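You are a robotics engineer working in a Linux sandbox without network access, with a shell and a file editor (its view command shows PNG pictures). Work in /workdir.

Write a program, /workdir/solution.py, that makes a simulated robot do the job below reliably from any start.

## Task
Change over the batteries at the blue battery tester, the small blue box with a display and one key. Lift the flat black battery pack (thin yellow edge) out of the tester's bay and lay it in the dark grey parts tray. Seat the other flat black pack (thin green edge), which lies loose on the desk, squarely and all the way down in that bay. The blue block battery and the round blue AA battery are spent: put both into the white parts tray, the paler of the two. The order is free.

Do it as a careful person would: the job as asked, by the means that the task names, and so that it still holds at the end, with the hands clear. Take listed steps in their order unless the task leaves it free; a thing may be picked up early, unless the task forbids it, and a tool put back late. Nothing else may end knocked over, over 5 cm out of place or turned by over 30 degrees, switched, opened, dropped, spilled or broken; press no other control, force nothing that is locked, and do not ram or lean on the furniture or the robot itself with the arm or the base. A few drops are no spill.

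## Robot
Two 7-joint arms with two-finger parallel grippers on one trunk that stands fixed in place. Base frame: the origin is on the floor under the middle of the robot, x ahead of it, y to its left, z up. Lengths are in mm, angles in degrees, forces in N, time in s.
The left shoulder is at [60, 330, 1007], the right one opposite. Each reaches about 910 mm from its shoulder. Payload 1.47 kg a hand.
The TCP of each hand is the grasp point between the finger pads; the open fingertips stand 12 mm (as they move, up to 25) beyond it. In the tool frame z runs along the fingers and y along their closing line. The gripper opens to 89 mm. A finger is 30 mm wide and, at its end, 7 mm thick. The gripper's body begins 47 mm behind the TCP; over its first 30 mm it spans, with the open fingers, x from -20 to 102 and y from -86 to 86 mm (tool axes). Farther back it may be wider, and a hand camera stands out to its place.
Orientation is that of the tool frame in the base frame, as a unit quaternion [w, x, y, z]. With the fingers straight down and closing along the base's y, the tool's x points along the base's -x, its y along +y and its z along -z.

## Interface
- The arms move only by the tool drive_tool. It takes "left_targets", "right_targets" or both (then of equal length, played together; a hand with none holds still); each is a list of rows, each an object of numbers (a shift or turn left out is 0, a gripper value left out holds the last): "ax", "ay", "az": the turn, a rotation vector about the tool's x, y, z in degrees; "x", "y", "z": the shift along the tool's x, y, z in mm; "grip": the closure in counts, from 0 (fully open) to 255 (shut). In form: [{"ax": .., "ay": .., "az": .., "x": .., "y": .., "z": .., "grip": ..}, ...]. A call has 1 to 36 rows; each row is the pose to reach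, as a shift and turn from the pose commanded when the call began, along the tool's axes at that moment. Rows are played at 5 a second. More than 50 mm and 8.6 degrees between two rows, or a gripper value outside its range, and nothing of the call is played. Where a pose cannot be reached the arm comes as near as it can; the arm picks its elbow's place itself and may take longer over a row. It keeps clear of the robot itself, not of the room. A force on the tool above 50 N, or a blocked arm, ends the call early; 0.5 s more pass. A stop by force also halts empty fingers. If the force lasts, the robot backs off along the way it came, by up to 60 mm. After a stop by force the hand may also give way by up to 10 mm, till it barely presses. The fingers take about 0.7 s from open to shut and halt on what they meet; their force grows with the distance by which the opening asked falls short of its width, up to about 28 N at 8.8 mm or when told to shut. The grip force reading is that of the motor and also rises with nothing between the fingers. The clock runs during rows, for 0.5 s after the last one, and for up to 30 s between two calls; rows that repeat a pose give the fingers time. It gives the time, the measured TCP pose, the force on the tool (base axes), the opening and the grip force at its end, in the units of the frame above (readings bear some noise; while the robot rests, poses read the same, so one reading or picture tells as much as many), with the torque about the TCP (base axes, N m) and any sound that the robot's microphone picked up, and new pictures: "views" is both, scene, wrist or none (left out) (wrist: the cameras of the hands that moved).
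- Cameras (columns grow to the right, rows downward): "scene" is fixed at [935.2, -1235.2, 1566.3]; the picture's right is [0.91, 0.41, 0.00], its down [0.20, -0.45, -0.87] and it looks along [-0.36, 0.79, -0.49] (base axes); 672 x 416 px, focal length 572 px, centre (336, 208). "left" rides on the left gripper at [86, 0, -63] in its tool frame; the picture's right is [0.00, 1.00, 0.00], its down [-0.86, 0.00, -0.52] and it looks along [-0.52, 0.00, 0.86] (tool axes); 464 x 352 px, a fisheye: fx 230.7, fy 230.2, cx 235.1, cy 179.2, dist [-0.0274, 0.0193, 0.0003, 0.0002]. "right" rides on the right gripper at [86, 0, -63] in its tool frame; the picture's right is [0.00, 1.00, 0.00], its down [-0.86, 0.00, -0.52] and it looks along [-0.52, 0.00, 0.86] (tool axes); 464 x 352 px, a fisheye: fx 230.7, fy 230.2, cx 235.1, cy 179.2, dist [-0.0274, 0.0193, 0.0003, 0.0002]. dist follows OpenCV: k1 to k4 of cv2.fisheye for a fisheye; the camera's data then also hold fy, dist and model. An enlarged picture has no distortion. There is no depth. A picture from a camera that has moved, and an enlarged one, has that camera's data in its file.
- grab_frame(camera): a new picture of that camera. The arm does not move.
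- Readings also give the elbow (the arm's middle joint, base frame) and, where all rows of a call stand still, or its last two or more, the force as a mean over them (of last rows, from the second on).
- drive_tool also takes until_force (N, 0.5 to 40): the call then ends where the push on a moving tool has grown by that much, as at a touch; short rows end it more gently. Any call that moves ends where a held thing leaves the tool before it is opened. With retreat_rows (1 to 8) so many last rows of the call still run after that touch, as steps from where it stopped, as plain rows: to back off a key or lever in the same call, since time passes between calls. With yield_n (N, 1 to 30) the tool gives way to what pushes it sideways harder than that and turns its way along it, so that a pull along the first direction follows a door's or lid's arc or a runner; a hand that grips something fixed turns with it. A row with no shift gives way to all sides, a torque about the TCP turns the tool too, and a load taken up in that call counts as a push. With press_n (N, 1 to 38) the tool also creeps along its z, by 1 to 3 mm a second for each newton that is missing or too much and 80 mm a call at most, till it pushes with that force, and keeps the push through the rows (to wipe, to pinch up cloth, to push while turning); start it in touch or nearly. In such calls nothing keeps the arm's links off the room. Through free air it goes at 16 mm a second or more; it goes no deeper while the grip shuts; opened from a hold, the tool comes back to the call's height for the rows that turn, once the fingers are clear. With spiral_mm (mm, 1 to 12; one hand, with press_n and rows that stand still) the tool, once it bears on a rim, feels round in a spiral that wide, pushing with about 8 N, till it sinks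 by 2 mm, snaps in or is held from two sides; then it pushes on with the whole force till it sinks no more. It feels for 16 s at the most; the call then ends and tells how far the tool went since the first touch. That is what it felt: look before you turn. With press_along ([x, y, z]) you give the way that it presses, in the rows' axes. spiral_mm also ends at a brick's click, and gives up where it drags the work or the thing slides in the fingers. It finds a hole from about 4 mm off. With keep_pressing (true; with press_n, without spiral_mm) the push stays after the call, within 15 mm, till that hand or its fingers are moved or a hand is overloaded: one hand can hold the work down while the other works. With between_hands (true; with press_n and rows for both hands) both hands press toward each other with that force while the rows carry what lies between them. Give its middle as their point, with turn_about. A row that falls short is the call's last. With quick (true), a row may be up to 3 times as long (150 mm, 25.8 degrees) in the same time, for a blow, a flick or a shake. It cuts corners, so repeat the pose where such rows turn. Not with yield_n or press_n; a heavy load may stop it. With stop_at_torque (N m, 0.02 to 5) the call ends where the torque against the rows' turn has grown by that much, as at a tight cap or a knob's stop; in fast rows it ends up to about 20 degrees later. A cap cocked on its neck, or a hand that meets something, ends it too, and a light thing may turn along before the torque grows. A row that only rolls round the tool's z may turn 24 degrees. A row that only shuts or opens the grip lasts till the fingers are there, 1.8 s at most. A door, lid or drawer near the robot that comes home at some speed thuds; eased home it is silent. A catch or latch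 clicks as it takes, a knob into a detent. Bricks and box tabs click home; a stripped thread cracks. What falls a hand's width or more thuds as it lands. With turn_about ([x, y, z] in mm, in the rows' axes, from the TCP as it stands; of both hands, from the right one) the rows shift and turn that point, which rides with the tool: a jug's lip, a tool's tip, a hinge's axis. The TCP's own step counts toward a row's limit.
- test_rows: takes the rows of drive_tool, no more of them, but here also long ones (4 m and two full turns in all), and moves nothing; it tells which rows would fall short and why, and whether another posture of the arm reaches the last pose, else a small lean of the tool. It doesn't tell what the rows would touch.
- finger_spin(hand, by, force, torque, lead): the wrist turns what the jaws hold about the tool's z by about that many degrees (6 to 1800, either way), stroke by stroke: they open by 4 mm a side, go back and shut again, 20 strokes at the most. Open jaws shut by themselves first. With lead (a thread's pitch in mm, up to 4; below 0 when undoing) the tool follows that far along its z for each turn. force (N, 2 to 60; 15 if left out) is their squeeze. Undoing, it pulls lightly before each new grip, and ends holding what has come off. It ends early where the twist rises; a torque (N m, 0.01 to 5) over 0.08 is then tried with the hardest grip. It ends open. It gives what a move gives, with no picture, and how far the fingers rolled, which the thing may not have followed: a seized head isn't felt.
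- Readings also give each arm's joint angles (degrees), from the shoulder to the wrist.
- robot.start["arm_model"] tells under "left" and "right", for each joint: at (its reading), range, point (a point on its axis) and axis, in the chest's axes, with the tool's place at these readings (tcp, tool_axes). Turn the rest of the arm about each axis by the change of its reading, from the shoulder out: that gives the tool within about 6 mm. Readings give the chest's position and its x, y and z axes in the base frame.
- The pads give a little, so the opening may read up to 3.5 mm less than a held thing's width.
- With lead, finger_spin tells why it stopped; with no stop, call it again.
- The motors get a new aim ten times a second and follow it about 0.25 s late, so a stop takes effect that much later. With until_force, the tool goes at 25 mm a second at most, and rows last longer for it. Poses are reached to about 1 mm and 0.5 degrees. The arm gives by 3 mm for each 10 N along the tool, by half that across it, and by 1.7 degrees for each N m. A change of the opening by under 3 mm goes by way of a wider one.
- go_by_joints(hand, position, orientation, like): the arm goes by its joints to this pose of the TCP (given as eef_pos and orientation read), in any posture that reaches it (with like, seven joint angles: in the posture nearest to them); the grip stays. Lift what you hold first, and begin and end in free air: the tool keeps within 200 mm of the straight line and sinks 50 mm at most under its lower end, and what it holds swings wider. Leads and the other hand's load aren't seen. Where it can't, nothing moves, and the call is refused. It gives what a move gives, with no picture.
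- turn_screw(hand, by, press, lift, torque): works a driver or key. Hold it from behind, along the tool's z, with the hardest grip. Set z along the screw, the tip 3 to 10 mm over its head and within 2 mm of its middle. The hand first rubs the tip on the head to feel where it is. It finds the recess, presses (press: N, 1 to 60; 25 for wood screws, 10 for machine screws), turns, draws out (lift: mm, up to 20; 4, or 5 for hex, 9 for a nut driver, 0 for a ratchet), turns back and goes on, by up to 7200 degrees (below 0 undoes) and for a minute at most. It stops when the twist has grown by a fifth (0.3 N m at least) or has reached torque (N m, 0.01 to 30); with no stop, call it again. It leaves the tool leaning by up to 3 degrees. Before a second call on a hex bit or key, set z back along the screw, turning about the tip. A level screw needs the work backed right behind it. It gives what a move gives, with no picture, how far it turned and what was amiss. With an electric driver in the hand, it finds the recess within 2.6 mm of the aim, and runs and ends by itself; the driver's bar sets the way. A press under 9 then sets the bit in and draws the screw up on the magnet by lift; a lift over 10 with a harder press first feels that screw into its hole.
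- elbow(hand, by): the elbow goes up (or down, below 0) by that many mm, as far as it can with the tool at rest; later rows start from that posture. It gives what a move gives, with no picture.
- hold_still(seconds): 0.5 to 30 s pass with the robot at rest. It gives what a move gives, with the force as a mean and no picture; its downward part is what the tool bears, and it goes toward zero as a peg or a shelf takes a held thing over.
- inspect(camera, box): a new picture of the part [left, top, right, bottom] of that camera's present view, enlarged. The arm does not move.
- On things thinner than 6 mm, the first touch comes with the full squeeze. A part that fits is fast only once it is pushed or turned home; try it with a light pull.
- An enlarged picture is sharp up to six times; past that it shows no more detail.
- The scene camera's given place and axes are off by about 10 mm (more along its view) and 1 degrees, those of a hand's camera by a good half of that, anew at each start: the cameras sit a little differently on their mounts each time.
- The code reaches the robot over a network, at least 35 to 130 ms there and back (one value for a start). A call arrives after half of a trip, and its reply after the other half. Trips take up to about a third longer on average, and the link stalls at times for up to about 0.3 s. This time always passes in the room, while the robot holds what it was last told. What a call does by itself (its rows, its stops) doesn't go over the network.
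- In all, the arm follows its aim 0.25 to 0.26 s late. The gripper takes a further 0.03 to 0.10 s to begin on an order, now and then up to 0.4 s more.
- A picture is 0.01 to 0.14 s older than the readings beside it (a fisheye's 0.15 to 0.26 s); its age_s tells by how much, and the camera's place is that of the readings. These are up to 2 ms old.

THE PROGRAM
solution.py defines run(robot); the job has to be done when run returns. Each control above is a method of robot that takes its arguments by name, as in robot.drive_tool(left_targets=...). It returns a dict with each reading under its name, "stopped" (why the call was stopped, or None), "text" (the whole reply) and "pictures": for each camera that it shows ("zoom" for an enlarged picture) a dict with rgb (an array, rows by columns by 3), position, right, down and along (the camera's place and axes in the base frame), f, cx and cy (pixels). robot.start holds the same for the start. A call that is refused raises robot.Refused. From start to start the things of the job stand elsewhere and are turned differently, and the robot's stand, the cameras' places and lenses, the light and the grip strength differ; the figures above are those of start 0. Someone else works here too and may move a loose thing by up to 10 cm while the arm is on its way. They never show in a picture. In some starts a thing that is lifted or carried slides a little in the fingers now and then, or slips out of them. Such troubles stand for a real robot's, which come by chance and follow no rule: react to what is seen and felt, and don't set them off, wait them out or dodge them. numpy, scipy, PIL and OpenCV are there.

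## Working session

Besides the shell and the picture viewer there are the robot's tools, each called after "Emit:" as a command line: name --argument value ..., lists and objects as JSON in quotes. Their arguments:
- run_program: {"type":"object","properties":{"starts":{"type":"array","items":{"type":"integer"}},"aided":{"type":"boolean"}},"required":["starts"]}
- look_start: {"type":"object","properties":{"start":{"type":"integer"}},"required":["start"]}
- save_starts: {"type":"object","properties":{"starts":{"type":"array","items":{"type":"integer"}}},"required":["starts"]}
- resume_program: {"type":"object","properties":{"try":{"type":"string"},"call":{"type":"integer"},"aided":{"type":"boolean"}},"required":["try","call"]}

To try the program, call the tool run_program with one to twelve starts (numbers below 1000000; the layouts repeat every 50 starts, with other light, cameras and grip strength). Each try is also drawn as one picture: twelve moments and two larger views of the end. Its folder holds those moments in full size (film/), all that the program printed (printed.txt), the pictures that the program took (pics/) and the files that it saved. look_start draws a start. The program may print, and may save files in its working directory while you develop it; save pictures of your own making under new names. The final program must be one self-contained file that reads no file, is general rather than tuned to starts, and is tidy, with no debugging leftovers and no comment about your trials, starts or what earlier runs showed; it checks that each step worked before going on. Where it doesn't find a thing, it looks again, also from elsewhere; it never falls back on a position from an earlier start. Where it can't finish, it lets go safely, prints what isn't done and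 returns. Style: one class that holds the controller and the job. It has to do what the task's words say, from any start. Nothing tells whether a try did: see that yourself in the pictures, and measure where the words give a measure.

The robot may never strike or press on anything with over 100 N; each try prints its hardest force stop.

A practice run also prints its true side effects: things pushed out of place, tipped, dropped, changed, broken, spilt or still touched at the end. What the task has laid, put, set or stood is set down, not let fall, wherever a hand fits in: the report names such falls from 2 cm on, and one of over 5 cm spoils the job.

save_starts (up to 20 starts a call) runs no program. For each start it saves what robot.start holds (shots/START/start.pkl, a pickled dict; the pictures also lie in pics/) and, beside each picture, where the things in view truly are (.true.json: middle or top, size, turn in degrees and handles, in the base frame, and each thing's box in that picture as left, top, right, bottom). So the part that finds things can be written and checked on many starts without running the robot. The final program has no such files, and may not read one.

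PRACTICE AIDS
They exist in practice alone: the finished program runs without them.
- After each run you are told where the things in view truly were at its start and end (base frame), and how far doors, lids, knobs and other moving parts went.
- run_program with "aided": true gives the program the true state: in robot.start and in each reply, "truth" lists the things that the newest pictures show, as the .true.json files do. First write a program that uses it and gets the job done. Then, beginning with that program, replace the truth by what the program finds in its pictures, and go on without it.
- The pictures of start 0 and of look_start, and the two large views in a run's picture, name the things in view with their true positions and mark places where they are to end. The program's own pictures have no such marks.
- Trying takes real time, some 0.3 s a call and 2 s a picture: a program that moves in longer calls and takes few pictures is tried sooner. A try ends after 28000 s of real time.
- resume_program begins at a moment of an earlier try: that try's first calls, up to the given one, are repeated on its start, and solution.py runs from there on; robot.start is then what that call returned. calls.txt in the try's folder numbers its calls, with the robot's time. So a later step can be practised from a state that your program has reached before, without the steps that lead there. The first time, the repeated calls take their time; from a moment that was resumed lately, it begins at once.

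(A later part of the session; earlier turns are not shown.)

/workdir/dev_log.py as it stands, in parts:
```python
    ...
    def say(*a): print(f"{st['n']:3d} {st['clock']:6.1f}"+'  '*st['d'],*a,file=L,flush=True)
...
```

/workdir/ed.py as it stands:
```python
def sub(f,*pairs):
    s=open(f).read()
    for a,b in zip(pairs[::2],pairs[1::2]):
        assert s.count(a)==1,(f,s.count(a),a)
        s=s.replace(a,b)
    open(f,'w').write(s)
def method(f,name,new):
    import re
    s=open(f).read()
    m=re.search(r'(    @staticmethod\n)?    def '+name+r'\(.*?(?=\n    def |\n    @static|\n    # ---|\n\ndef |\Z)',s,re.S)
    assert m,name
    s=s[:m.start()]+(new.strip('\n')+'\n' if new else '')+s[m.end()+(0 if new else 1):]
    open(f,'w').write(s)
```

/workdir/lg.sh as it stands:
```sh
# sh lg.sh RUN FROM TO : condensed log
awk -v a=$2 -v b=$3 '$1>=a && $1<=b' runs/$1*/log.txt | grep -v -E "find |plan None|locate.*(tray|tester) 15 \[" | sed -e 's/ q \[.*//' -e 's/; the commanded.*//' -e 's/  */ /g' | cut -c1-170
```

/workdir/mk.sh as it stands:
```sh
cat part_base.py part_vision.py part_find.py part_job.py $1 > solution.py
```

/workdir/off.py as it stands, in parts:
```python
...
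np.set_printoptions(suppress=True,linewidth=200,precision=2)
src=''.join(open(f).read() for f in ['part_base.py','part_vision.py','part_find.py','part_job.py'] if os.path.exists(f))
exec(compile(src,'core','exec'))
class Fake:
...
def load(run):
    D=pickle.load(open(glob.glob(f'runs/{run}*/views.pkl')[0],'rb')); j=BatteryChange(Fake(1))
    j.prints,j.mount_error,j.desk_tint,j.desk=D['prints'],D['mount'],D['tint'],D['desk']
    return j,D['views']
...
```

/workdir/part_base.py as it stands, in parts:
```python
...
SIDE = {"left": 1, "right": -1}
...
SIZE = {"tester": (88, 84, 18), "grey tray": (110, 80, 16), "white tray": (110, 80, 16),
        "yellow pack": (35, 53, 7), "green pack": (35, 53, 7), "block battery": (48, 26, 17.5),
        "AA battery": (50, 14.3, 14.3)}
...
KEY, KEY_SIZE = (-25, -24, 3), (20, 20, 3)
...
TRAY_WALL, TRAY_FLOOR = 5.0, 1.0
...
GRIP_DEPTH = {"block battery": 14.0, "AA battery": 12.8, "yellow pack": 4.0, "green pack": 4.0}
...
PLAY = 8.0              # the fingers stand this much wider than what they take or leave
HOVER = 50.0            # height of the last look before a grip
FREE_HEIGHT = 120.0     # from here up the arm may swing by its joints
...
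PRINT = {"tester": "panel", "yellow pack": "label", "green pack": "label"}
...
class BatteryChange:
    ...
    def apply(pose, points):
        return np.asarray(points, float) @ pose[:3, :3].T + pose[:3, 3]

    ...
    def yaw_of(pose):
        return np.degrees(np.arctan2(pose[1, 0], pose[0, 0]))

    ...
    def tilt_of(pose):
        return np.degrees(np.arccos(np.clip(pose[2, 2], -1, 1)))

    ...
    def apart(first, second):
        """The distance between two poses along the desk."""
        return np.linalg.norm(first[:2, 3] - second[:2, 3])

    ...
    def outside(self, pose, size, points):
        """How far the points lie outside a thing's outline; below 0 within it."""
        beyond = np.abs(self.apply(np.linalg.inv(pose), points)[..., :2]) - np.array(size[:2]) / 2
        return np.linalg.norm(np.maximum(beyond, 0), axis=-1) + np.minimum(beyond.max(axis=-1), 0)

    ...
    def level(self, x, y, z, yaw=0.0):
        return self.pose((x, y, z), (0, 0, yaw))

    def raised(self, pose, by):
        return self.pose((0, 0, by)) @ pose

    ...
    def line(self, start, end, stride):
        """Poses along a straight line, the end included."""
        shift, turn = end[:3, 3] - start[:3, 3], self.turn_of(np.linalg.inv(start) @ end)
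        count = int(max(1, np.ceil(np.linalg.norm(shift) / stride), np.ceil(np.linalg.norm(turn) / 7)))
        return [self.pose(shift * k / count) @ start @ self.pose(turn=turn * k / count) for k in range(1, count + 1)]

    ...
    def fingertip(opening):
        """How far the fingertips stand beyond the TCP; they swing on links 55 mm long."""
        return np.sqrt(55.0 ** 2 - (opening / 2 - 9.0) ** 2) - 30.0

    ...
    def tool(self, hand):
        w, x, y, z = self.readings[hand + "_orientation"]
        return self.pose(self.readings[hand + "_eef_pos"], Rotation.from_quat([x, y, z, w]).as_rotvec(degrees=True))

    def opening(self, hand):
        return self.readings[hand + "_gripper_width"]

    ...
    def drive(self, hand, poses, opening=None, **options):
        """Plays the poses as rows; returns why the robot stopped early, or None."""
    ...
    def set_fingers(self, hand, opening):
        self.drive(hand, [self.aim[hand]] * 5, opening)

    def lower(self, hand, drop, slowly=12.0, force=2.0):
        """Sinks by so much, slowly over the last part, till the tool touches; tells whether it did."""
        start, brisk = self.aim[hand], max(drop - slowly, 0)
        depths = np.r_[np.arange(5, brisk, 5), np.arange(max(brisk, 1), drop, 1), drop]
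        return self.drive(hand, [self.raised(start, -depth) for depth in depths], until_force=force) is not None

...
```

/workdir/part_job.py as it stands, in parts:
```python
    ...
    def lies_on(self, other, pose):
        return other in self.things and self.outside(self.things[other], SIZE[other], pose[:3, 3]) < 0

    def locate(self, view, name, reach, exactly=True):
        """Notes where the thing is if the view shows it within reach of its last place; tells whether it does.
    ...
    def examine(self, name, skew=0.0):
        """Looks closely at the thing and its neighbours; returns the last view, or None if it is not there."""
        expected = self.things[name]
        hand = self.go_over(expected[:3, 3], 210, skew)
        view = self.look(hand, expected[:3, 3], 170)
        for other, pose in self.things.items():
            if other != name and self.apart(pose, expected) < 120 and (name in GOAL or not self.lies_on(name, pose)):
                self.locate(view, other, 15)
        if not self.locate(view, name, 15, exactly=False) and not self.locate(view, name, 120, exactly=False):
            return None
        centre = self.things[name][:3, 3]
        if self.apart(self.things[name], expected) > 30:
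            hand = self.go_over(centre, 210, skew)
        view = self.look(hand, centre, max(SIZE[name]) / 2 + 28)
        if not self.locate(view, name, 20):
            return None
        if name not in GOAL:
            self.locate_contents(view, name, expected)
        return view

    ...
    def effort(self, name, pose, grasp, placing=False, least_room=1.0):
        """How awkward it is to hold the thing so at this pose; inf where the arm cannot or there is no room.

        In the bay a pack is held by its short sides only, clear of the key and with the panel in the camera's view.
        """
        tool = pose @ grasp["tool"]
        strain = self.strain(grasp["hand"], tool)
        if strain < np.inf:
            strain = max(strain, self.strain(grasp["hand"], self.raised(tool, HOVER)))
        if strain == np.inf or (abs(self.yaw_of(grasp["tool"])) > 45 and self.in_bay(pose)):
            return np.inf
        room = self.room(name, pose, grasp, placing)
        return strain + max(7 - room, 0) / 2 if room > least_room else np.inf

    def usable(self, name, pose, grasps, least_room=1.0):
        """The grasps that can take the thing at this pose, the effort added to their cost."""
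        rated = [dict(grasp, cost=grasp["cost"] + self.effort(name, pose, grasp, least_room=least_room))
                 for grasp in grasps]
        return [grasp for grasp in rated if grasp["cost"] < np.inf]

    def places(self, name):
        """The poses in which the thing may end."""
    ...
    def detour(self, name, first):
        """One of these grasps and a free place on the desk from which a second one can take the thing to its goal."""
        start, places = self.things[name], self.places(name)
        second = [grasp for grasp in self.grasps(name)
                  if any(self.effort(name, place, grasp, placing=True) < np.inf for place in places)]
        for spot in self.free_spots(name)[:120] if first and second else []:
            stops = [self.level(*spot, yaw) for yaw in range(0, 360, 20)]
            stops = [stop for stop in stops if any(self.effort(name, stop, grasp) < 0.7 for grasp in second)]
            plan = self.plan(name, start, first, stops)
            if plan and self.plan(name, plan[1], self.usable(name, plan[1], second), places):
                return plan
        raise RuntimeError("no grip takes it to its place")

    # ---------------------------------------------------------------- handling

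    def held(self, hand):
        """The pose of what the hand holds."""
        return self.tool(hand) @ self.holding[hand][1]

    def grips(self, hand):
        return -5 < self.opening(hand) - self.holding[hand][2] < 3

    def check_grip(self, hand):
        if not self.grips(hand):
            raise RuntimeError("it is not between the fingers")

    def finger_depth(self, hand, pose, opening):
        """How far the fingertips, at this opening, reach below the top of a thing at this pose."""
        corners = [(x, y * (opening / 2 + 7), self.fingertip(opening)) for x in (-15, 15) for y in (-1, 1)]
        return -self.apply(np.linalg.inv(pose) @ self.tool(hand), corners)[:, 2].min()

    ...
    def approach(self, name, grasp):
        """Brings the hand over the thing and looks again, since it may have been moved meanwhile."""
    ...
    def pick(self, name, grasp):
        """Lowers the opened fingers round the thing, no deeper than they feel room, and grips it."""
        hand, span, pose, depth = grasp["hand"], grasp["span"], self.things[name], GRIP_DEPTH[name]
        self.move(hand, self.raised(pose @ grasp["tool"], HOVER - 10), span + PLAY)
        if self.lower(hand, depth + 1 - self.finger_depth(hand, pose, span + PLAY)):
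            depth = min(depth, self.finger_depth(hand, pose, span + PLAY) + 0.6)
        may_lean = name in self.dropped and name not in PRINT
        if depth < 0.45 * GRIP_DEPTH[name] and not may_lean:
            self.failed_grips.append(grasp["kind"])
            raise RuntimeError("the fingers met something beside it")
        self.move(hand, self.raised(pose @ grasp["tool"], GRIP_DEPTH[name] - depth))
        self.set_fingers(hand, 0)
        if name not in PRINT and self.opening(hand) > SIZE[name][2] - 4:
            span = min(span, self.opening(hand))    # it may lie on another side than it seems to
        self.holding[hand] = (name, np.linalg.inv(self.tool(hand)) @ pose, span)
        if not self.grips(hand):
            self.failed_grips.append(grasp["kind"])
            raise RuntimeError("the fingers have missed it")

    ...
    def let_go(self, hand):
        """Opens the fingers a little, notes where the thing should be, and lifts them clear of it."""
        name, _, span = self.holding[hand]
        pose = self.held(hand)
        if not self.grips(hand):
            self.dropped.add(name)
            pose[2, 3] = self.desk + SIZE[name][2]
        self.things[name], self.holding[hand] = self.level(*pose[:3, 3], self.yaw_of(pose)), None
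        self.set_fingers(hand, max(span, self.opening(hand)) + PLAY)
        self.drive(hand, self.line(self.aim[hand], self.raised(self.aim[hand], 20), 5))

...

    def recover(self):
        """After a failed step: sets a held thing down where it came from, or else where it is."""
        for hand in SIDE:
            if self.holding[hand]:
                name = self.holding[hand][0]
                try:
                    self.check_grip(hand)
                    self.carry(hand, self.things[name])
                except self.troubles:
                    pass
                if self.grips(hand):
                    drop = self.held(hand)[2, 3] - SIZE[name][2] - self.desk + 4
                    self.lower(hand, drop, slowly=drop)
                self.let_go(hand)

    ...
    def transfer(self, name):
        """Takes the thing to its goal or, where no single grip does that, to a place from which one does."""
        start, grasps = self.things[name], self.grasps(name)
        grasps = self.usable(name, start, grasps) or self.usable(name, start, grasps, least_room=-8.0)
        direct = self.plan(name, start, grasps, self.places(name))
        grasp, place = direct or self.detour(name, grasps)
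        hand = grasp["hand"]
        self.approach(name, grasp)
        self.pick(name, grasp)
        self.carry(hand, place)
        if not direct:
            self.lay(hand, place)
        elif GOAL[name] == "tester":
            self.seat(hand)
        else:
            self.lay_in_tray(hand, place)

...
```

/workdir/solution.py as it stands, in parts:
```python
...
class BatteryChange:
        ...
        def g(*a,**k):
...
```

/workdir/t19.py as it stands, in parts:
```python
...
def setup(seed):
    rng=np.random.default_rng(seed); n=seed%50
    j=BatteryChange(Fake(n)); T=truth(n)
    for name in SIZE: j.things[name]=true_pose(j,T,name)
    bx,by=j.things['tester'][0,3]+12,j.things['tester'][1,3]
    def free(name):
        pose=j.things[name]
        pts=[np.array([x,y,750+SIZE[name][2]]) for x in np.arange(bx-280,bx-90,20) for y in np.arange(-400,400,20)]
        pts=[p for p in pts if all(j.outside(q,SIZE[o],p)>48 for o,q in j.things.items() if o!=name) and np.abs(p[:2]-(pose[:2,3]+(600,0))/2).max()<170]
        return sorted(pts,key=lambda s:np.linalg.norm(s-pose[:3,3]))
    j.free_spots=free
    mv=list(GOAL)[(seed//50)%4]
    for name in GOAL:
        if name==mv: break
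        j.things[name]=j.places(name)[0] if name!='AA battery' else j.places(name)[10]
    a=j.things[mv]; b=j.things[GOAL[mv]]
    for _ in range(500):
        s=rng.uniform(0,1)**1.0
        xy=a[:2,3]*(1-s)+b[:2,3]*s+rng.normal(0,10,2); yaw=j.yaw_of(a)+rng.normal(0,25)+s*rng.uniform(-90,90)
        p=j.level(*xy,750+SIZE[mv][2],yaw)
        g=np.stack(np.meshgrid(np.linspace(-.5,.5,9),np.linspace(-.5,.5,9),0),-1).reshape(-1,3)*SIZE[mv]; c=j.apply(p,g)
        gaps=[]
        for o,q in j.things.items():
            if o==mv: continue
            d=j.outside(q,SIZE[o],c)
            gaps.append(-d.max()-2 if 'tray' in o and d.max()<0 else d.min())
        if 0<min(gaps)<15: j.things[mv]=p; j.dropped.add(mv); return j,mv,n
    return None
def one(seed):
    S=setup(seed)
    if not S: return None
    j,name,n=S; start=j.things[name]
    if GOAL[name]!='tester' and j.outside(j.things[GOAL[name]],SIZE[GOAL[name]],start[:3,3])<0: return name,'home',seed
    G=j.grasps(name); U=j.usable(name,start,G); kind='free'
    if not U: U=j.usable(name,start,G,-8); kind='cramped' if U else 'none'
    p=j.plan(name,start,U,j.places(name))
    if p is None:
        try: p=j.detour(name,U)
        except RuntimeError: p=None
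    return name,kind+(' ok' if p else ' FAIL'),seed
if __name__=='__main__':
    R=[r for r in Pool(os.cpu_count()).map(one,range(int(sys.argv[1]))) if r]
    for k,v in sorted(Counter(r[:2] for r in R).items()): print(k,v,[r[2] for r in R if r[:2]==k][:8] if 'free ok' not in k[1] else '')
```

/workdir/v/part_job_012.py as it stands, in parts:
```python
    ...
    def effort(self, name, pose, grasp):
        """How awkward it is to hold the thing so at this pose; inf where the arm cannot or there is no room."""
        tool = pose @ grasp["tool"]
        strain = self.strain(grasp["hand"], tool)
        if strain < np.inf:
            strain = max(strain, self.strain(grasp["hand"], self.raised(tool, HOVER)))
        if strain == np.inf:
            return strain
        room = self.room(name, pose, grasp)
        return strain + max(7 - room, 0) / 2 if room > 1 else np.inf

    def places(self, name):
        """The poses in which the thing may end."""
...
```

```bash
cd /workdir && cat > e7.py <<'EOF'
from ed import sub, method
method('part_job.py', 'room', '''
    def underside(self, name, pose):
        grid = np.stack(np.meshgrid(np.linspace(-0.5, 0.5, 9), np.linspace(-0.5, 0.5, 9), -1), -1)
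        return self.apply(pose, grid.reshape(-1, 3) * SIZE[name])

    def gap(self, name, pose, points):
        """The least gap between the points and the neighbours that the thing has at this pose."""
        gaps = [99.0]
        for other, place in self.things.items():
            size = SIZE[other]
            if other == name or self.apart(place, pose) > 150:
                continue
            if other == "tester" and self.lies_on(other, pose):
                place, size = place @ self.pose(KEY), KEY_SIZE
            gap = self.outside(place, size, points[points[:, 2] < place[2, 3] + 1])
            gaps += list(np.maximum(gap, -TRAY_WALL - gap) if "tray" in other else gap)
        return min(gaps)

    def room(self, name, pose, grasp):
        """The least gap between the opened fingers and other things; -inf with a tray's wall between the fingers."""
        half, tip = (grasp["span"] + PLAY) / 2, self.fingertip(grasp["span"])
        x, side, outer, up = np.meshgrid(np.linspace(-15, 15, 5), (-1, 1), (0, 1), (0, 5, 10, 15, 20))
        points = np.stack([x, side * (half + outer * (7 + up / 4)), tip - up], -1).reshape(-1, 3)
        points = self.apply(pose @ grasp["tool"], points)
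        for other, place in self.things.items():
            if "tray" in other and points[:, 2].min() < place[2, 3] + 1:
                inner, outer = sorted(self.outside(place, SIZE[other], points).reshape(2, -1).mean(axis=1))
                if inner < -2.5 and outer > 0.5:
                    return -np.inf
        return self.gap(name, pose, points)
''')
sub('part_job.py',
"""        room = self.room(name, pose, grasp, placing)
""",
"""        room = self.room(name, pose, grasp)
        if placing:
            room = min(room, self.gap(name, pose, self.underside(name, pose)))
""",
'''        """One of these grasps and a free place on the desk from which a second one can take the thing to its goal."""
''',
'''        """One of these grasps and a free place from which a second one can take the thing to its goal, or None."""
''',
'''                return plan
        raise RuntimeError("no grip takes it to its place")
''',
'''                return plan
        return None

    def way_out(self, name):
        """How to set the shut fingers on the thing's top, and a free shift to where a grasp has room; or None."""
        grasps, (x, y) = self.grasps(name), self.things[name][:2, 3]
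        start = self.level(x, y, self.desk + SIZE[name][2], self.yaw_of(self.things[name]))
        touches = [dict(grasp, tool=self.raised(grasp["tool"], GRIP_DEPTH[name] + 2), span=0)
                   for grasp in grasps if grasp["kind"][2] == 0]
        touches, options = self.usable(name, self.things[name], touches), []
        for distance, heading in itertools.product((20, 40), np.radians(range(0, 360, 30))):
            shift = self.pose(distance * np.array([np.cos(heading), np.sin(heading), 0]))
            end = shift @ start
            gaps = [self.gap(name, pose, self.underside(name, pose)) for pose in [start] + self.line(start, end, 5)]
            if min(gaps) > min(gaps[0], 2) - 1 and gaps[-1] > 3:
                cost = distance / 40 + min([grasp["cost"] for grasp in self.usable(name, end, grasps)], default=np.inf)
                options += [(cost + touch["cost"], touch, shift) for touch in self.usable(name, end, touches)]
        cost, touch, shift = min(options, key=lambda option: option[0], default=(np.inf, None, None))
        return (touch, shift) if cost < np.inf else None
''',
"""        self.set_fingers(hand, 0)
        if name not in PRINT and self.opening(hand)""",
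"""        self.set_fingers(hand, span - SQUEEZE if name in PRINT else 0)
        if name not in PRINT and self.opening(hand)""",
"""        name, _, span = self.holding[hand]
        pose = self.held(hand)
        if not self.grips(hand):
            self.dropped.add(name)
            pose[2, 3] = self.desk + SIZE[name][2]
        self.things[name], self.holding[hand] = self.level(*pose[:3, 3], self.yaw_of(pose)), None
        self.set_fingers(hand, max(span, self.opening(hand)) + PLAY)
""",
"""        name, _, span = self.holding[hand]
        pose = self.held(hand)
        if not self.grips(hand):
            self.dropped.add(name)
            pose[2, 3], span = self.desk + SIZE[name][2], 0
        self.things[name], self.holding[hand] = self.level(*pose[:3, 3], self.yaw_of(pose)), None
        self.set_fingers(hand, max(span, self.opening(hand)) + PLAY)
""",
"""    def recover(self):
""",
'''    def slide(self, name):
        """Draws the thing out of a tight place with the shut fingers pressed lightly on its top."""
        way = self.way_out(name)
        if way is None:
            raise RuntimeError("no grip takes it to its place")
        touch, shift = way
        hand, pose = touch["hand"], self.things[name]
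        self.approach(name, touch)
        self.set_fingers(hand, 0)
        self.lower(hand, 3 - self.finger_depth(hand, pose, 0))
        if abs(self.finger_depth(hand, pose, 0)) > 4:
            raise RuntimeError("the fingers have missed its top")
        start = self.aim[hand]
        self.drive(hand, [start] * 4 + self.line(start, shift @ start, 2), press_n=5.0,
                   press_along=(-start[2, :3]).tolist())
        self.things[name] = shift @ pose

    def recover(self):
''',
"""        grasps = self.usable(name, start, grasps) or self.usable(name, start, grasps, least_room=-8.0)
        direct = self.plan(name, start, grasps, self.places(name))
        grasp, place = direct or self.detour(name, grasps)
        hand = grasp["hand"]
""",
"""        untried = [grasp for grasp in grasps if grasp["kind"] not in self.failed_grips]
        grasps = self.usable(name, start, grasps) or self.usable(name, start, untried, least_room=-8.0)
        direct = self.plan(name, start, grasps, self.places(name))
        plan = direct or self.detour(name, grasps)
        if plan is None:
            return self.slide(name)
        grasp, place = plan
        hand = grasp["hand"]
""",
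"""                self.locate(view, other, 15)
""",
"""                self.locate(view, other, 60 if other == "tester" else 15)
""")
sub('part_base.py',
"""HOVER = 50.0 """,
"""SQUEEZE = 14.0          # closing so much beyond a pack's width gives the full force, and a miss drags nothing far
HOVER = 50.0 """)
EOF
python3 e7.py && sh mk.sh && awk 'length>120' solution.py; cat > t20.py <<'EOF'
from off import *
j,V=load('030_start224'); j.robot=Fake(224)
i=max(k for k,v in enumerate(V) if 'yellow pack' in v['things'])
j.things=dict(V[i]['things']); name='yellow pack'; j.dropped.add(name)
t=time.time(); g,s=j.way_out(name); print(time.time()-t,g['hand'],g['kind'],j.yaw_of(g['tool']),180-j.tilt_of(g['tool']),s[:3,3])
j.things[name]=s@j.things[name]
U=j.usable(name,j.things[name],j.grasps(name)); print(len(U),j.plan(name,j.things[name],U,j.places(name)) is not None)
EOF
python3 t20.py
python3 - <<'EOF'
s=open('/workdir/t19.py').read()
a=s.index("    G=j.grasps(name)"); b=s.index("if __name__")
s=s[:a]+'''    steps=[]
    for k in range(5):
        start=j.things[name]; G=j.grasps(name); U=j.usable(name,start,G)
        d=j.plan(name,start,U,j.places(name)); p=d or j.detour(name,U)
        if p: return name,' '.join(steps+['ok']),seed
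        w=j.way_out(name)
        if not w: return name,' '.join(steps+['STUCK']),seed
        steps.append('slide'); j.things[name]=w[1]@start
    return name,'LOOP',seed
'''+s[b:]
s=s.replace("'free ok' not in k[1]","k[1] not in ('ok','home')").replace("0<min(gaps)<15","0<min(gaps)<7")
open('/workdir/t19.py','w').write(s)
EOF
timeout 500 python3 t19.py 1200
```

```text
0.1092374324798584 right ('yellow pack', 53, 0) 2.2798670538345612e-15 18.0 [-34.64 -20.     0.  ]
18 True
('AA battery', 'home') 64 
('AA battery', 'ok') 226 
('AA battery', 'slide ok') 10 [56, 66, 67, 74, 461, 468, 677, 859]
('block battery', 'home') 176 
('block battery', 'ok') 124 
('green pack', 'ok') 292 
('green pack', 'slide ok') 8 [196, 588, 596, 763, 788, 796, 965, 1165]
('yellow pack', 'home') 123 
('yellow pack', 'ok') 170 
('yellow pack', 'slide ok') 7 [124, 146, 324, 338, 738, 905, 924]
```

```bash
cd /workdir && cat > dev_tight.py <<'EOF'

def extra(j,say):
    done=set(); tf,ca,sl,sf=j.transfer,j.carry,j.slide,j.set_fingers
    def transfer(name):
        if name not in done and name!='yellow pack':
            done.add(name); say('STAGED SLIDE',name); return j.slide(name)
        return tf(name)
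    def carry(hand,place):
        name=j.holding[hand][0]
        if name=='yellow pack' and name not in done:
            done.add(name); p=j.things[name]; t=j.level(p[0,3]-19,p[1,3]-74,p[2,3],-8)
            ca(hand,t); say('STAGED DROP'); j.set_fingers(hand,60); raise RuntimeError('staged drop')
        return ca(hand,place)
    def slide(name):
        a=j.things[name][:3,3].copy(); sl(name); h=min(SIDE,key=lambda h:j.tool(h)[2,3])
        say('SLID',name,a,'->',j.things[name][:3,3],'lean',round(180-j.tilt_of(j.tool(h))),'F',j.readings[h+'_wrist_force'],j.readings['text'][:200].replace('\n',' | '))
    def set_fingers(h,o):
        sf(h,o); say('fingers',round(o,1),j.opening(h),'force',j.readings[h+'_grasp_force'])
    j.transfer,j.carry,j.slide,j.set_fingers=transfer,carry,slide,set_fingers
EOF
sh mk.sh "dev_log.py dev_tight.py"
```

```text
(no output)
```

Emit:
run_program --starts '[224,246,238]' --aided true

```text
start 224: the program ran to its end; ended at 507 s after 386 calls; force stops 0; side effects: none; picture: runs/031_start224/film.png
truly, at the start (base frame, mm): yellow-edged battery pack middle [832.0, -100.0, 767.0], turned -90.0 degrees; grey parts tray top [692.0, -385.0, 751.0], turned -137.0 degrees; green-edged battery pack middle [613.0, -112.0, 753.0], turned 4.0 degrees; battery tester bay top [832.0, -100.0, 764.0], turned -90.0 degrees; block battery middle [716.0, 200.0, 759.0], turned -90.0 degrees; white parts tray top [711.0, 350.0, 751.0], turned -10.0 degrees; aa battery middle [720.0, -12.0, 757.0], turned -54.0 degrees; parts tray middle [711.0, 350.0, 758.0], turned -10.0 degrees; parts tray middle [692.0, -385.0, 758.0], turned -137.0 degrees
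truly, at the end (base frame, mm): yellow-edged battery pack middle [693.0, -388.0, 755.0], turned -137.0 degrees; grey parts tray top [692.0, -385.0, 751.0], turned -137.0 degrees; green-edged battery pack middle [831.0, -94.0, 767.0], turned -89.0 degrees; battery tester bay top [832.0, -94.0, 764.0], turned -89.0 degrees; block battery middle [730.0, 344.0, 760.0], turned -10.0 degrees; white parts tray top [711.0, 350.0, 751.0], turned -10.0 degrees; aa battery middle [688.0, 353.0, 759.0], turned 81.0 degrees; parts tray middle [692.0, -385.0, 758.0], turned -137.0 degrees
truly, parts that move: test key slides from 0 (shut) to 2 (open) mm: -0 at the start, -0 to -0 on the way, -0 at the end; tweezer leg turns from 0 (shut) to 4 (open) degrees: -0 at the start, -0 to -0 on the way, -0 at the end; swivel cap turns from 0 (shut) to 360 (open) degrees: -0 at the start, -0 to -0 on the way, -0 at the end; thumb stick turns from 0 (shut) to 20 (open) degrees: 0 at the start, 0 to 0 on the way, 0 at the end; top pedestal drawer slides from 0 (shut) to 455 (open) mm: 0 at the start, 0 to 0 on the way, 0 at the end; thumb stick turns from 0 (shut) to 20 (open) degrees: 0 at the start, 0 to 0 on the way, 0 at the end; flex contact pad turns from 0 (shut) to 50 (open) degrees: 2.1 at the start, 2.1 to 2.1 on the way, 2.1 at the end; thumb stick turns from 0 (shut) to 20 (open) degrees: 0 at the start, 0 to 0 on the way, 0 at the end
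yellow pack: staged drop
green pack: stopped in row 7 (right hand): the held thing left the tool; the commanded pose is now the measured one
green pack: stopped in row 7 (right hand): the held thing left the tool; the commanded pose is now the measured one
green pack: it is not between the fingers
Done: all four batteries are seen in their places.

start 246: the program ran to its end; ended at 466 s after 355 calls; force stops 0; side effects: none; picture: runs/031_start246/film.png
truly, at the start (base frame, mm): yellow-edged battery pack middle [832.0, -50.0, 767.0], turned -90.0 degrees; grey parts tray top [679.0, -400.0, 751.0], turned -134.0 degrees; green-edged battery pack middle [664.0, -240.0, 753.0], turned -62.0 degrees; battery tester bay top [832.0, -50.0, 764.0], turned -90.0 degrees; block battery middle [716.0, 250.0, 759.0], turned -90.0 degrees; white parts tray top [646.0, 361.0, 751.0], turned -47.0 degrees; aa battery middle [749.0, 139.0, 757.0], turned 86.0 degrees; parts tray middle [679.0, -400.0, 758.0], turned -134.0 degrees; red circuit board middle [815.0, -270.0, 753.0], turned -90.0 degrees; test key middle [795.0, -74.0, 768.0], slid to -0.0 (shut 0.0, open 2.0); antistatic brush middle [798.0, -374.0, 758.0], turned -82.0 degrees; battery tester middle [820.0, -50.0, 759.0], turned -90.0 degrees; parts tray middle [646.0, 361.0, 758.0], turned -47.0 degrees
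truly, at the end (base frame, mm): yellow-edged battery pack middle [678.0, -399.0, 755.0], turned -134.0 degrees; grey parts tray top [679.0, -400.0, 751.0], turned -134.0 degrees; green-edged battery pack middle [832.0, -49.0, 767.0], turned -89.0 degrees; battery tester bay top [832.0, -49.0, 764.0], turned -89.0 degrees; block battery middle [659.0, 344.0, 760.0], turned -47.0 degrees; white parts tray top [646.0, 361.0, 751.0], turned -47.0 degrees; aa battery middle [630.0, 378.0, 759.0], turned -137.0 degrees; parts tray middle [646.0, 361.0, 758.0], turned -47.0 degrees; parts tray middle [679.0, -400.0, 758.0], turned -134.0 degrees
truly, parts that move: test key slides from 0 (shut) to 2 (open) mm: -0 at the start, -0 to -0 on the way, -0 at the end; tweezer leg turns from 0 (shut) to 4 (open) degrees: -0 at the start, -0 to -0 on the way, -0 at the end; swivel cap turns from 0 (shut) to 360 (open) degrees: -0 at the start, -0 to -0 on the way, -0 at the end; top pedestal drawer slides from 0 (shut) to 455 (open) mm: 0 at the start, 0 to 0 on the way, 0 at the end; thumb stick turns from 0 (shut) to 20 (open) degrees: 0 at the start, 0 to 0 on the way, 0 at the end; ribbon loop turns from 0 (shut) to 50 (open) degrees: -0 at the start, -0 to -0 on the way, -0 at the end; flex contact pad turns from 0 (shut) to 50 (open) degrees: 2.1 at the start, 2.1 to 2.1 on the way, 2.1 at the end; thumb stick turns from 0 (shut) to 20 (open) degrees: 0 at the start, 0 to 0 on the way, 0 at the end
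yellow pack: staged drop
Done: all four batteries are seen in their places.

start 238: the program ran to its end; ended at 483 s after 373 calls; force stops 0; side effects: none; picture: runs/031_start238/film.png
truly, at the start (base frame, mm): yellow-edged battery pack middle [832.0, -50.0, 767.0], turned -90.0 degrees; grey parts tray top [665.0, -329.0, 751.0], turned 89.0 degrees; green-edged battery pack middle [725.0, 37.0, 753.0], turned 112.0 degrees; battery tester bay top [832.0, -50.0, 764.0], turned -90.0 degrees; block battery middle [716.0, 250.0, 759.0], turned -90.0 degrees; white parts tray top [604.0, 410.0, 751.0], turned 39.0 degrees; aa battery middle [729.0, 126.0, 757.0], turned -132.0 degrees; parts tray middle [665.0, -329.0, 758.0], turned 89.0 degrees; parts tray middle [604.0, 410.0, 758.0], turned 39.0 degrees; test key middle [795.0, -74.0, 768.0], slid to -0.0 (shut 0.0, open 2.0); battery tester middle [820.0, -50.0, 759.0], turned -90.0 degrees
truly, at the end (base frame, mm): yellow-edged battery pack middle [665.0, -329.0, 755.0], turned -90.0 degrees; grey parts tray top [665.0, -329.0, 751.0], turned 89.0 degrees; green-edged battery pack middle [832.0, -51.0, 767.0], turned -90.0 degrees; battery tester bay top [832.0, -51.0, 764.0], turned -90.0 degrees; block battery middle [619.0, 424.0, 760.0], turned -141.0 degrees; white parts tray top [604.0, 410.0, 751.0], turned 39.0 degrees; aa battery middle [587.0, 395.0, 759.0], turned 129.0 degrees; parts tray middle [604.0, 410.0, 758.0], turned 39.0 degrees; parts tray middle [665.0, -329.0, 758.0], turned 89.0 degrees
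truly, parts that move: test key slides from 0 (shut) to 2 (open) mm: -0 at the start, -0 to -0 on the way, -0 at the end; tweezer leg turns from 0 (shut) to 4 (open) degrees: -0 at the start, -0 to -0 on the way, -0 at the end; swivel cap turns from 0 (shut) to 360 (open) degrees: -0 at the start, -0 to -0 on the way, -0 at the end; top pedestal drawer slides from 0 (shut) to 455 (open) mm: 0 at the start, 0 to 0 on the way, 0 at the end; thumb stick turns from 0 (shut) to 20 (open) degrees: 0 at the start, 0 to 0 on the way, 0 at the end; ribbon cable turns from 0 (shut) to 50 (open) degrees: 0.1 at the start, 0.1 to 0.1 on the way, 0.1 at the end; ribbon loop turns from 0 (shut) to 50 (open) degrees: -0 at the start, -0 to -0 on the way, -0 at the end; flex contact pad turns from 0 (shut) to 50 (open) degrees: 2.1 at the start, 2.1 to 2.1 on the way, 2.1 at the end
block battery: the block battery is not seen where it was
yellow pack: it is not between the fingers
Done: all four batteries are seen in their places.
```

```bash
cd /workdir && for r in 224 246 238; do echo == $r; grep -E "SLID|STAGED|fingers (39|0|21)|pick .* w |STOP|raised|locate.*(pack|battery) 20 |lower" runs/031_start$r/log.txt | sed -e 's/ q \[.*//' -e 's/; the commanded.*//' -e 's/  */ /g' | cut -c1-175 | awk '/SLID /{p=2} /pack|fingers 39|raised|STAGED/{print;next} p>0{print;p--}' | head -48; done
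```

```text
== 224
 73 92.6 STAGED SLIDE block battery
 80 108.3 SLID block battery [718.1 199.7 767.6] -> [718.1 219.7 767.6] lean 0 F [0.0, -2.4, 5.6] clock: 108.3 | left_eef_pos: [719.3, 217.2, 774.4] | left_orientation: [0.002
 92 119.4 locate #29 l block battery 20 [748.8 148.9 767.6] yaw -5.0 tilt 0.0 true [747.0, 149.0, 759.0] yaw -95.0 tilt 90 z [750.0, 767.0] 
121 155.6 STAGED SLIDE AA battery
128 170.3 SLID AA battery [720.2 -12.5 764.4] -> [702.8 -2.5 764.4] lean 15 F [1.2, -0.3, 3.9] clock: 170.3 | left_eef_pos: [703.1, -1.2, 791.6] | left_orientation: [0.057, 0.
138 179.1 locate #44 l AA battery 20 [704.2 -1.6 764.4] yaw -54.0 tilt 0.0 true [704.0, -2.0, 757.0] yaw -53.0 tilt 13 z [748.0, 766.0] 
172 225.4 locate #54 r yellow pack 20 [ 830.3 -101.5 771.1] yaw -0.3 tilt 0.0 true [832.0, -100.0, 767.0] yaw -90.0 tilt 0 z [764.0, 771.0] 
180 239.0 fingers 39.0 52.3 force 28.0
180 239.0 pick yellow pack w 52.3 top 771.4 depth 3.3 F [-0.2, 0.4, 1.6]
182 242.1 STAGED DROP
183 243.8 -> transfer raised RuntimeError('staged drop')
194 254.2 locate #59 r yellow pack 20 [ 804.6 -175.7 757.3] yaw -7.8 tilt 0.0 true [806.0, -175.0, 753.0] yaw -98.0 tilt 0 z [750.0, 757.0] 
201 269.4 SLID yellow pack [ 804.6 -175.7 757.3] -> [ 794.6 -193.1 757.3] lean 19 F [1.2, 1.8, 5.2] clock: 269.4 | left_eef_pos: [400.1, 530.3, 1029.9] | left_orientation: [0.
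211 278.7 locate #64 r yellow pack 20 [ 794.1 -192.2 757.6] yaw -7.8 tilt 0.0 true [796.0, -191.0, 753.0] yaw -98.0 tilt 0 z [750.0, 757.0] 
217 288.6 lower 42.2 touched False F [-0.2, 0.8, 0.2] z 776.4 
219 291.4 fingers 39.0 52.9 force 28.4
219 291.4 pick yellow pack w 52.9 top 757.4 depth 4.2 F [-0.6, -0.5, 0.3]
224 300.9 lower 29.1 touched True F [-0.9, -0.3, 0.4] z 779.0 held [ 691.5 -385.9 757.8] yaw -46.7 tilt 0.2 
234 309.4 locate #70 r yellow pack 20 [ 691.4 -388.5 758.6] yaw -46.9 tilt 0.0 true [693.0, -388.0, 755.0] yaw -137.0 tilt 0 z [751.0, 758.0] 
242 317.4 locate #74 r green pack 20 [ 611.6 -113.3 757.5] yaw 93.6 tilt 0.0 true [613.0, -112.0, 753.0] yaw 4.0 tilt 0 z [750.0, 757.0] 
242 317.4 STAGED SLIDE green pack
249 334.5 SLID green pack [ 611.6 -113.3 757.5] -> [601.6 -96. 757.5] lean 0 F [0.3, -1.5, 5.8] clock: 334.5 | left_eef_pos: [400.2, 530.2, 1029.6] | left_orientation: [0.0, 0
259 343.6 locate #79 r green pack 20 [602.5 -96.9 757.6] yaw 93.6 tilt 0.0 true [604.0, -95.0, 753.0] yaw 4.0 tilt 0 z [750.0, 757.0] 
269 360.8 lower 42.1 touched False F [0.4, 0.3, 0.3] z 773.7 
271 363.5 fingers 39.0 53.0 force 27.5
271 363.5 pick green pack w 53.0 top 756.8 depth 4.1 F [0.1, -0.8, 0.1]
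274 370.5 lower 29.6 touched True F [-0.1, -0.1, -0.2] z 775.6 held [601.3 -88.5 756.7] yaw 119.6 tilt 0.1 
287 385.4 locate #85 r green pack 20 [599.6 -89.6 757.8] yaw 119.7 tilt 0.0 true [601.0, -88.0, 753.0] yaw 30.0 tilt 0 z [750.0, 757.0] 
295 400.3 fingers 39.0 52.5 force 27.9
295 400.3 pick green pack w 52.5 top 757.2 depth 4.5 F [0.7, -0.1, -0.1]
297 404.1 -> transfer raised RuntimeError('stopped in row 7 (right hand): the held thing left the tool
310 418.3 locate #90 r green pack 20 [602.7 -92.4 757.4] yaw 118.0 tilt 0.0 true [604.0, -91.0, 753.0] yaw 28.0 tilt 0 z [750.0, 757.0] 
318 432.1 fingers 39.0 52.8 force 27.9
318 432.1 pick green pack w 52.8 top 757.4 depth 3.6 F [-0.1, 0.8, 0.2]
319 434.4 -> transfer raised RuntimeError('stopped in row 7 (right hand): the held thing left the tool
330 446.1 locate #95 r green pack 20 [607.7 -85.8 757.2] yaw 108.9 tilt 0.0 true [609.0, -84.0, 753.0] yaw 19.0 tilt 0 z [750.0, 757.0] 
338 459.9 fingers 39.0 52.7 force 28.3
338 459.9 pick green pack w 52.7 top 757.2 depth 4.1 F [0.3, -1.4, -0.1]
350 477.4 -> seat raised RuntimeError('it is not between the fingers')
350 477.4 -> transfer raised RuntimeError('it is not between the fingers')
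359 484.5 locate #103 r green pack 20 [829.7 -94.7 771. ] yaw 1.1 tilt 0.0 true [831.0, -94.0, 767.0] yaw -89.0 tilt 0 z [764.0, 771.0] 
379 500.1 locate #115 r yellow pack 20 [ 691.2 -388.7 759.2] yaw -46.9 tilt 0.0 true [693.0, -388.0, 755.0] yaw -137.0 tilt 0 z [751.0, 758.0] 
385 504.2 locate #119 r green pack 20 [829.7 -94.7 771.2] yaw 1.1 tilt 0.0 true [831.0, -94.0, 767.0] yaw -89.0 tilt 0 z [764.0, 771.0] 
== 246
 73 95.2 STAGED SLIDE block battery
 80 111.2 SLID block battery [717.9 249.8 767.5] -> [717.9 269.8 767.5] lean 0 F [-0.9, -0.8, 5.2] clock: 111.2 | left_eef_pos: [718.2, 267.0, 791.9] | left_orientation: [0.00
 90 119.2 locate #29 l block battery 20 [718.3 268.3 767.5] yaw 0.1 tilt 0.0 true [716.0, 268.0, 759.0] yaw -90.0 tilt 90 z [750.0, 767.0] 
123 158.1 STAGED SLIDE AA battery
130 175.9 SLID AA battery [748.8 139.8 764.3] -> [708.8 139.8 764.3] lean 9 F [2.4, 0.2, 5.0] clock: 175.9 | left_eef_pos: [711.7, 143.4, 776.2] | left_orientation: [-0.051, -
142 187.3 locate #44 l AA battery 20 [743.1 140.1 764.3] yaw 85.8 tilt 0.0 true [743.0, 140.0, 757.0] yaw 86.0 tilt 64 z [748.0, 767.0] 
176 232.2 locate #54 r yellow pack 20 [832.1 -49.8 771.1] yaw -0.3 tilt 0.0 true [832.0, -50.0, 767.0] yaw -90.0 tilt 0 z [764.0, 771.0] 
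184 245.2 fingers 39.0 52.5 force 27.6
184 245.2 pick yellow pack w 52.5 top 771.0 depth 2.6 F [-0.3, 0.4, 3.0]
186 248.9 STAGED DROP
187 250.7 -> transfer raised RuntimeError('staged drop')
198 260.7 locate #59 r yellow pack 20 [ 812.8 -122.6 757. ] yaw -7.2 tilt 0.0 true [813.0, -123.0, 753.0] yaw -97.0 tilt 0 z [750.0, 757.0] 
206 278.1 SLID yellow pack [ 812.8 -122.6 757. ] -> [ 778.1 -142.6 757. ] lean 21 F [1.2, 0.7, 5.0] clock: 278.1 | left_eef_pos: [400.6, 529.7, 1030.4] | left_orientation: [0.
216 286.2 locate #64 r yellow pack 20 [ 777.7 -143.1 757.1] yaw -7.3 tilt 0.0 true [778.0, -144.0, 753.0] yaw -97.0 tilt 0 z [750.0, 757.0] 
222 296.1 lower 42.8 touched False F [-0.2, 0.2, 0.5] z 774.7 
224 298.8 fingers 39.0 53.0 force 27.8
224 298.8 pick yellow pack w 53.0 top 757.2 depth 4.6 F [0.8, 0.0, 0.0]
229 308.6 lower 29.9 touched True F [1.0, 0.4, 0.3] z 779.3 held [ 678. -398.4 758.6] yaw -43.9 tilt 0.1 
239 316.9 locate #70 r yellow pack 20 [ 677.8 -398.3 758.3] yaw -43.9 tilt 0.0 true [678.0, -399.0, 755.0] yaw -134.0 tilt 0 z [751.0, 758.0] 
247 323.8 locate #74 r green pack 20 [ 664.1 -239.6 757.4] yaw 27.6 tilt 0.0 true [664.0, -240.0, 753.0] yaw -62.0 tilt 0 z [750.0, 757.0] 
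247 323.8 STAGED SLIDE green pack
254 339.0 SLID green pack [ 664.1 -239.6 757.4] -> [ 664.1 -219.6 757.4] lean 0 F [0.3, -1.2, 5.3] clock: 339.0 | left_eef_pos: [400.3, 529.5, 1030.6] | left_orientation: [0.0
265 351.2 locate #79 l green pack 20 [ 664.4 -220.1 757.5] yaw 27.3 tilt 0.0 true [665.0, -220.0, 753.0] yaw -62.0 tilt 0 z [750.0, 757.0] 
275 368.4 lower 42.6 touched False F [0.3, 0.1, -0.1] z 772.3 
277 371.1 fingers 39.0 53.4 force 28.0
277 371.1 pick green pack w 53.4 top 757.0 depth 4.2 F [-0.3, 1.3, -0.2]
280 379.8 lower 29.9 touched True F [0.2, 0.9, -0.7] z 775.2 held [ 672.5 -210.1 757.2] yaw -59.9 tilt 0.1 
293 395.1 locate #85 l green pack 20 [ 671.2 -210.2 757.5] yaw -60.2 tilt 0.0 true [672.0, -210.0, 753.0] yaw -150.0 tilt 0 z [750.0, 757.0] 
302 411.6 fingers 39.0 53.1 force 27.8
302 411.6 pick green pack w 53.1 top 757.0 depth 4.3 F [-0.2, 0.6, 0.7]
324 438.7 locate #93 r green pack 20 [831.6 -48.2 771.1] yaw 0.6 tilt 0.0 true [832.0, -49.0, 767.0] yaw -89.0 tilt 0 z [764.0, 771.0] 
348 458.2 locate #105 r yellow pack 20 [ 677.5 -398.1 758.7] yaw -43.9 tilt 0.0 true [678.0, -399.0, 755.0] yaw -134.0 tilt 0 z [751.0, 758.0] 
354 462.5 locate #109 r green pack 20 [831.5 -48. 770.9] yaw 0.6 tilt 0.0 true [832.0, -49.0, 767.0] yaw -89.0 tilt 0 z [764.0, 771.0] 
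== 238
 73 92.5 STAGED SLIDE block battery
 80 108.6 SLID block battery [718.5 250.4 767.8] -> [718.5 270.4 767.8] lean 0 F [-0.6, -0.3, 6.0] clock: 108.6 | left_eef_pos: [719.1, 268.6, 791.7] | left_orientation: [0.00
 90 116.6 locate #29 l block battery 20 [717.8 269.7 767.8] yaw 0.2 tilt 0.0 true [715.0, 269.0, 759.0] yaw -90.0 tilt 90 z [750.0, 767.0] 
 94 120.9 -> transfer raised RuntimeError('the block battery is not seen where it was')
138 167.0 STAGED SLIDE AA battery
145 182.8 SLID AA battery [728.6 125.2 764.6] -> [711.3 135.2 764.6] lean 9 F [-0.3, -0.4, -0.9] clock: 182.8 | left_eef_pos: [708.1, 133.0, 783.6] | left_orientation: [-0.034
156 195.1 locate #49 r AA battery 20 [720.5 126.9 764.6] yaw -129.2 tilt 0.0 true [721.0, 128.0, 757.0] yaw -129.0 tilt 90 z [750.0, 764.0] 
191 245.1 locate #59 r yellow pack 20 [831.6 -50.8 771.1] yaw -0.1 tilt 0.0 true [832.0, -50.0, 767.0] yaw -90.0 tilt 0 z [764.0, 771.0] 
202 262.2 fingers 39.0 52.4 force 22.0
202 262.2 pick yellow pack w 52.4 top 771.3 depth 2.9 F [0.0, 0.3, 1.8]
204 265.2 -> transfer raised RuntimeError('it is not between the fingers')
215 275.2 locate #65 r yellow pack 20 [ 812.2 -125.3 757.5] yaw -9.7 tilt 0.0 true [813.0, -124.0, 753.0] yaw -100.0 tilt 0 z [750.0, 757.0] 
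223 292.9 SLID yellow pack [ 812.2 -125.3 757.5] -> [ 777.6 -145.3 757.5] lean 21 F [1.1, 0.1, 5.0] clock: 292.9 | left_eef_pos: [400.2, 530.2, 1030.4] | left_orientation: [-0
233 302.5 locate #70 r yellow pack 20 [ 776.3 -146.2 757.5] yaw -9.7 tilt 0.0 true [777.0, -146.0, 753.0] yaw -100.0 tilt 0 z [750.0, 757.0] 
239 313.0 lower 42.3 touched False F [-0.2, 0.7, -0.4] z 775.1 
241 315.6 fingers 39.0 52.8 force 22.2
241 315.6 pick yellow pack w 52.8 top 757.2 depth 3.4 F [0.1, -0.3, 0.2]
246 324.7 lower 30.4 touched True F [0.9, 0.1, 0.9] z 779.2 held [ 664.5 -329.4 758.4] yaw -0.4 tilt 0.2 
256 332.5 locate #76 r yellow pack 20 [ 664.3 -329.5 758.6] yaw -0.2 tilt 0.0 true [665.0, -329.0, 755.0] yaw -90.0 tilt 0 z [751.0, 758.0] 
264 340.1 locate #80 r green pack 20 [724.4 35.9 757.5] yaw -158.0 tilt 0.0 true [725.0, 37.0, 753.0] yaw 112.0 tilt 0 z [750.0, 757.0] 
264 340.1 STAGED SLIDE green pack
273 361.3 SLID green pack [724.4 35.9 757.5] -> [689.7 55.9 757.5] lean 15 F [0.6, -0.3, 5.6] clock: 361.3 | left_eef_pos: [695.3, 57.3, 784.6] | left_orientation: [-0.019, 0.
284 372.6 locate #85 r green pack 20 [688.9 56.2 757.4] yaw -157.9 tilt 0.0 true [689.0, 57.0, 753.0] yaw 112.0 tilt 0 z [750.0, 757.0] 
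294 389.8 lower 41.9 touched False F [0.2, 0.6, -0.2] z 773.5 
296 392.5 fingers 39.0 52.8 force 22.0
296 392.5 pick green pack w 52.8 top 757.0 depth 3.5 F [0.1, 0.0, 0.2]
299 402.9 lower 30.5 touched True F [-0.5, -0.4, 0.6] z 775.9 held [683.9 67.7 757.2] yaw -20.2 tilt 0.2 
312 418.6 locate #91 r green pack 20 [683.5 66.3 757.2] yaw -20.5 tilt 0.0 true [684.0, 67.0, 753.0] yaw -110.0 tilt 0 z [750.0, 757.0] 
320 432.2 fingers 39.0 52.9 force 21.8
320 432.2 pick green pack w 52.9 top 757.3 depth 3.9 F [-0.4, -0.2, -0.2]
342 458.1 locate #99 r green pack 20 [831. -52.2 771.2] yaw 0.1 tilt 0.0 true [832.0, -51.0, 767.0] yaw -90.0 tilt 0 z [764.0, 771.0] 
366 476.9 locate #111 r yellow pack 20 [ 663.9 -329.6 758.6] yaw -0.2 tilt 0.0 true [665.0, -329.0, 755.0] yaw -90.0 tilt 0 z [751.0, 758.0] 
372 480.5 locate #115 r green pack 20 [831.2 -51.9 771.2] yaw 0.1 tilt 0.0 true [832.0, -51.0, 767.0] yaw -90.0 tilt 0 z [764.0, 771.0] 
```

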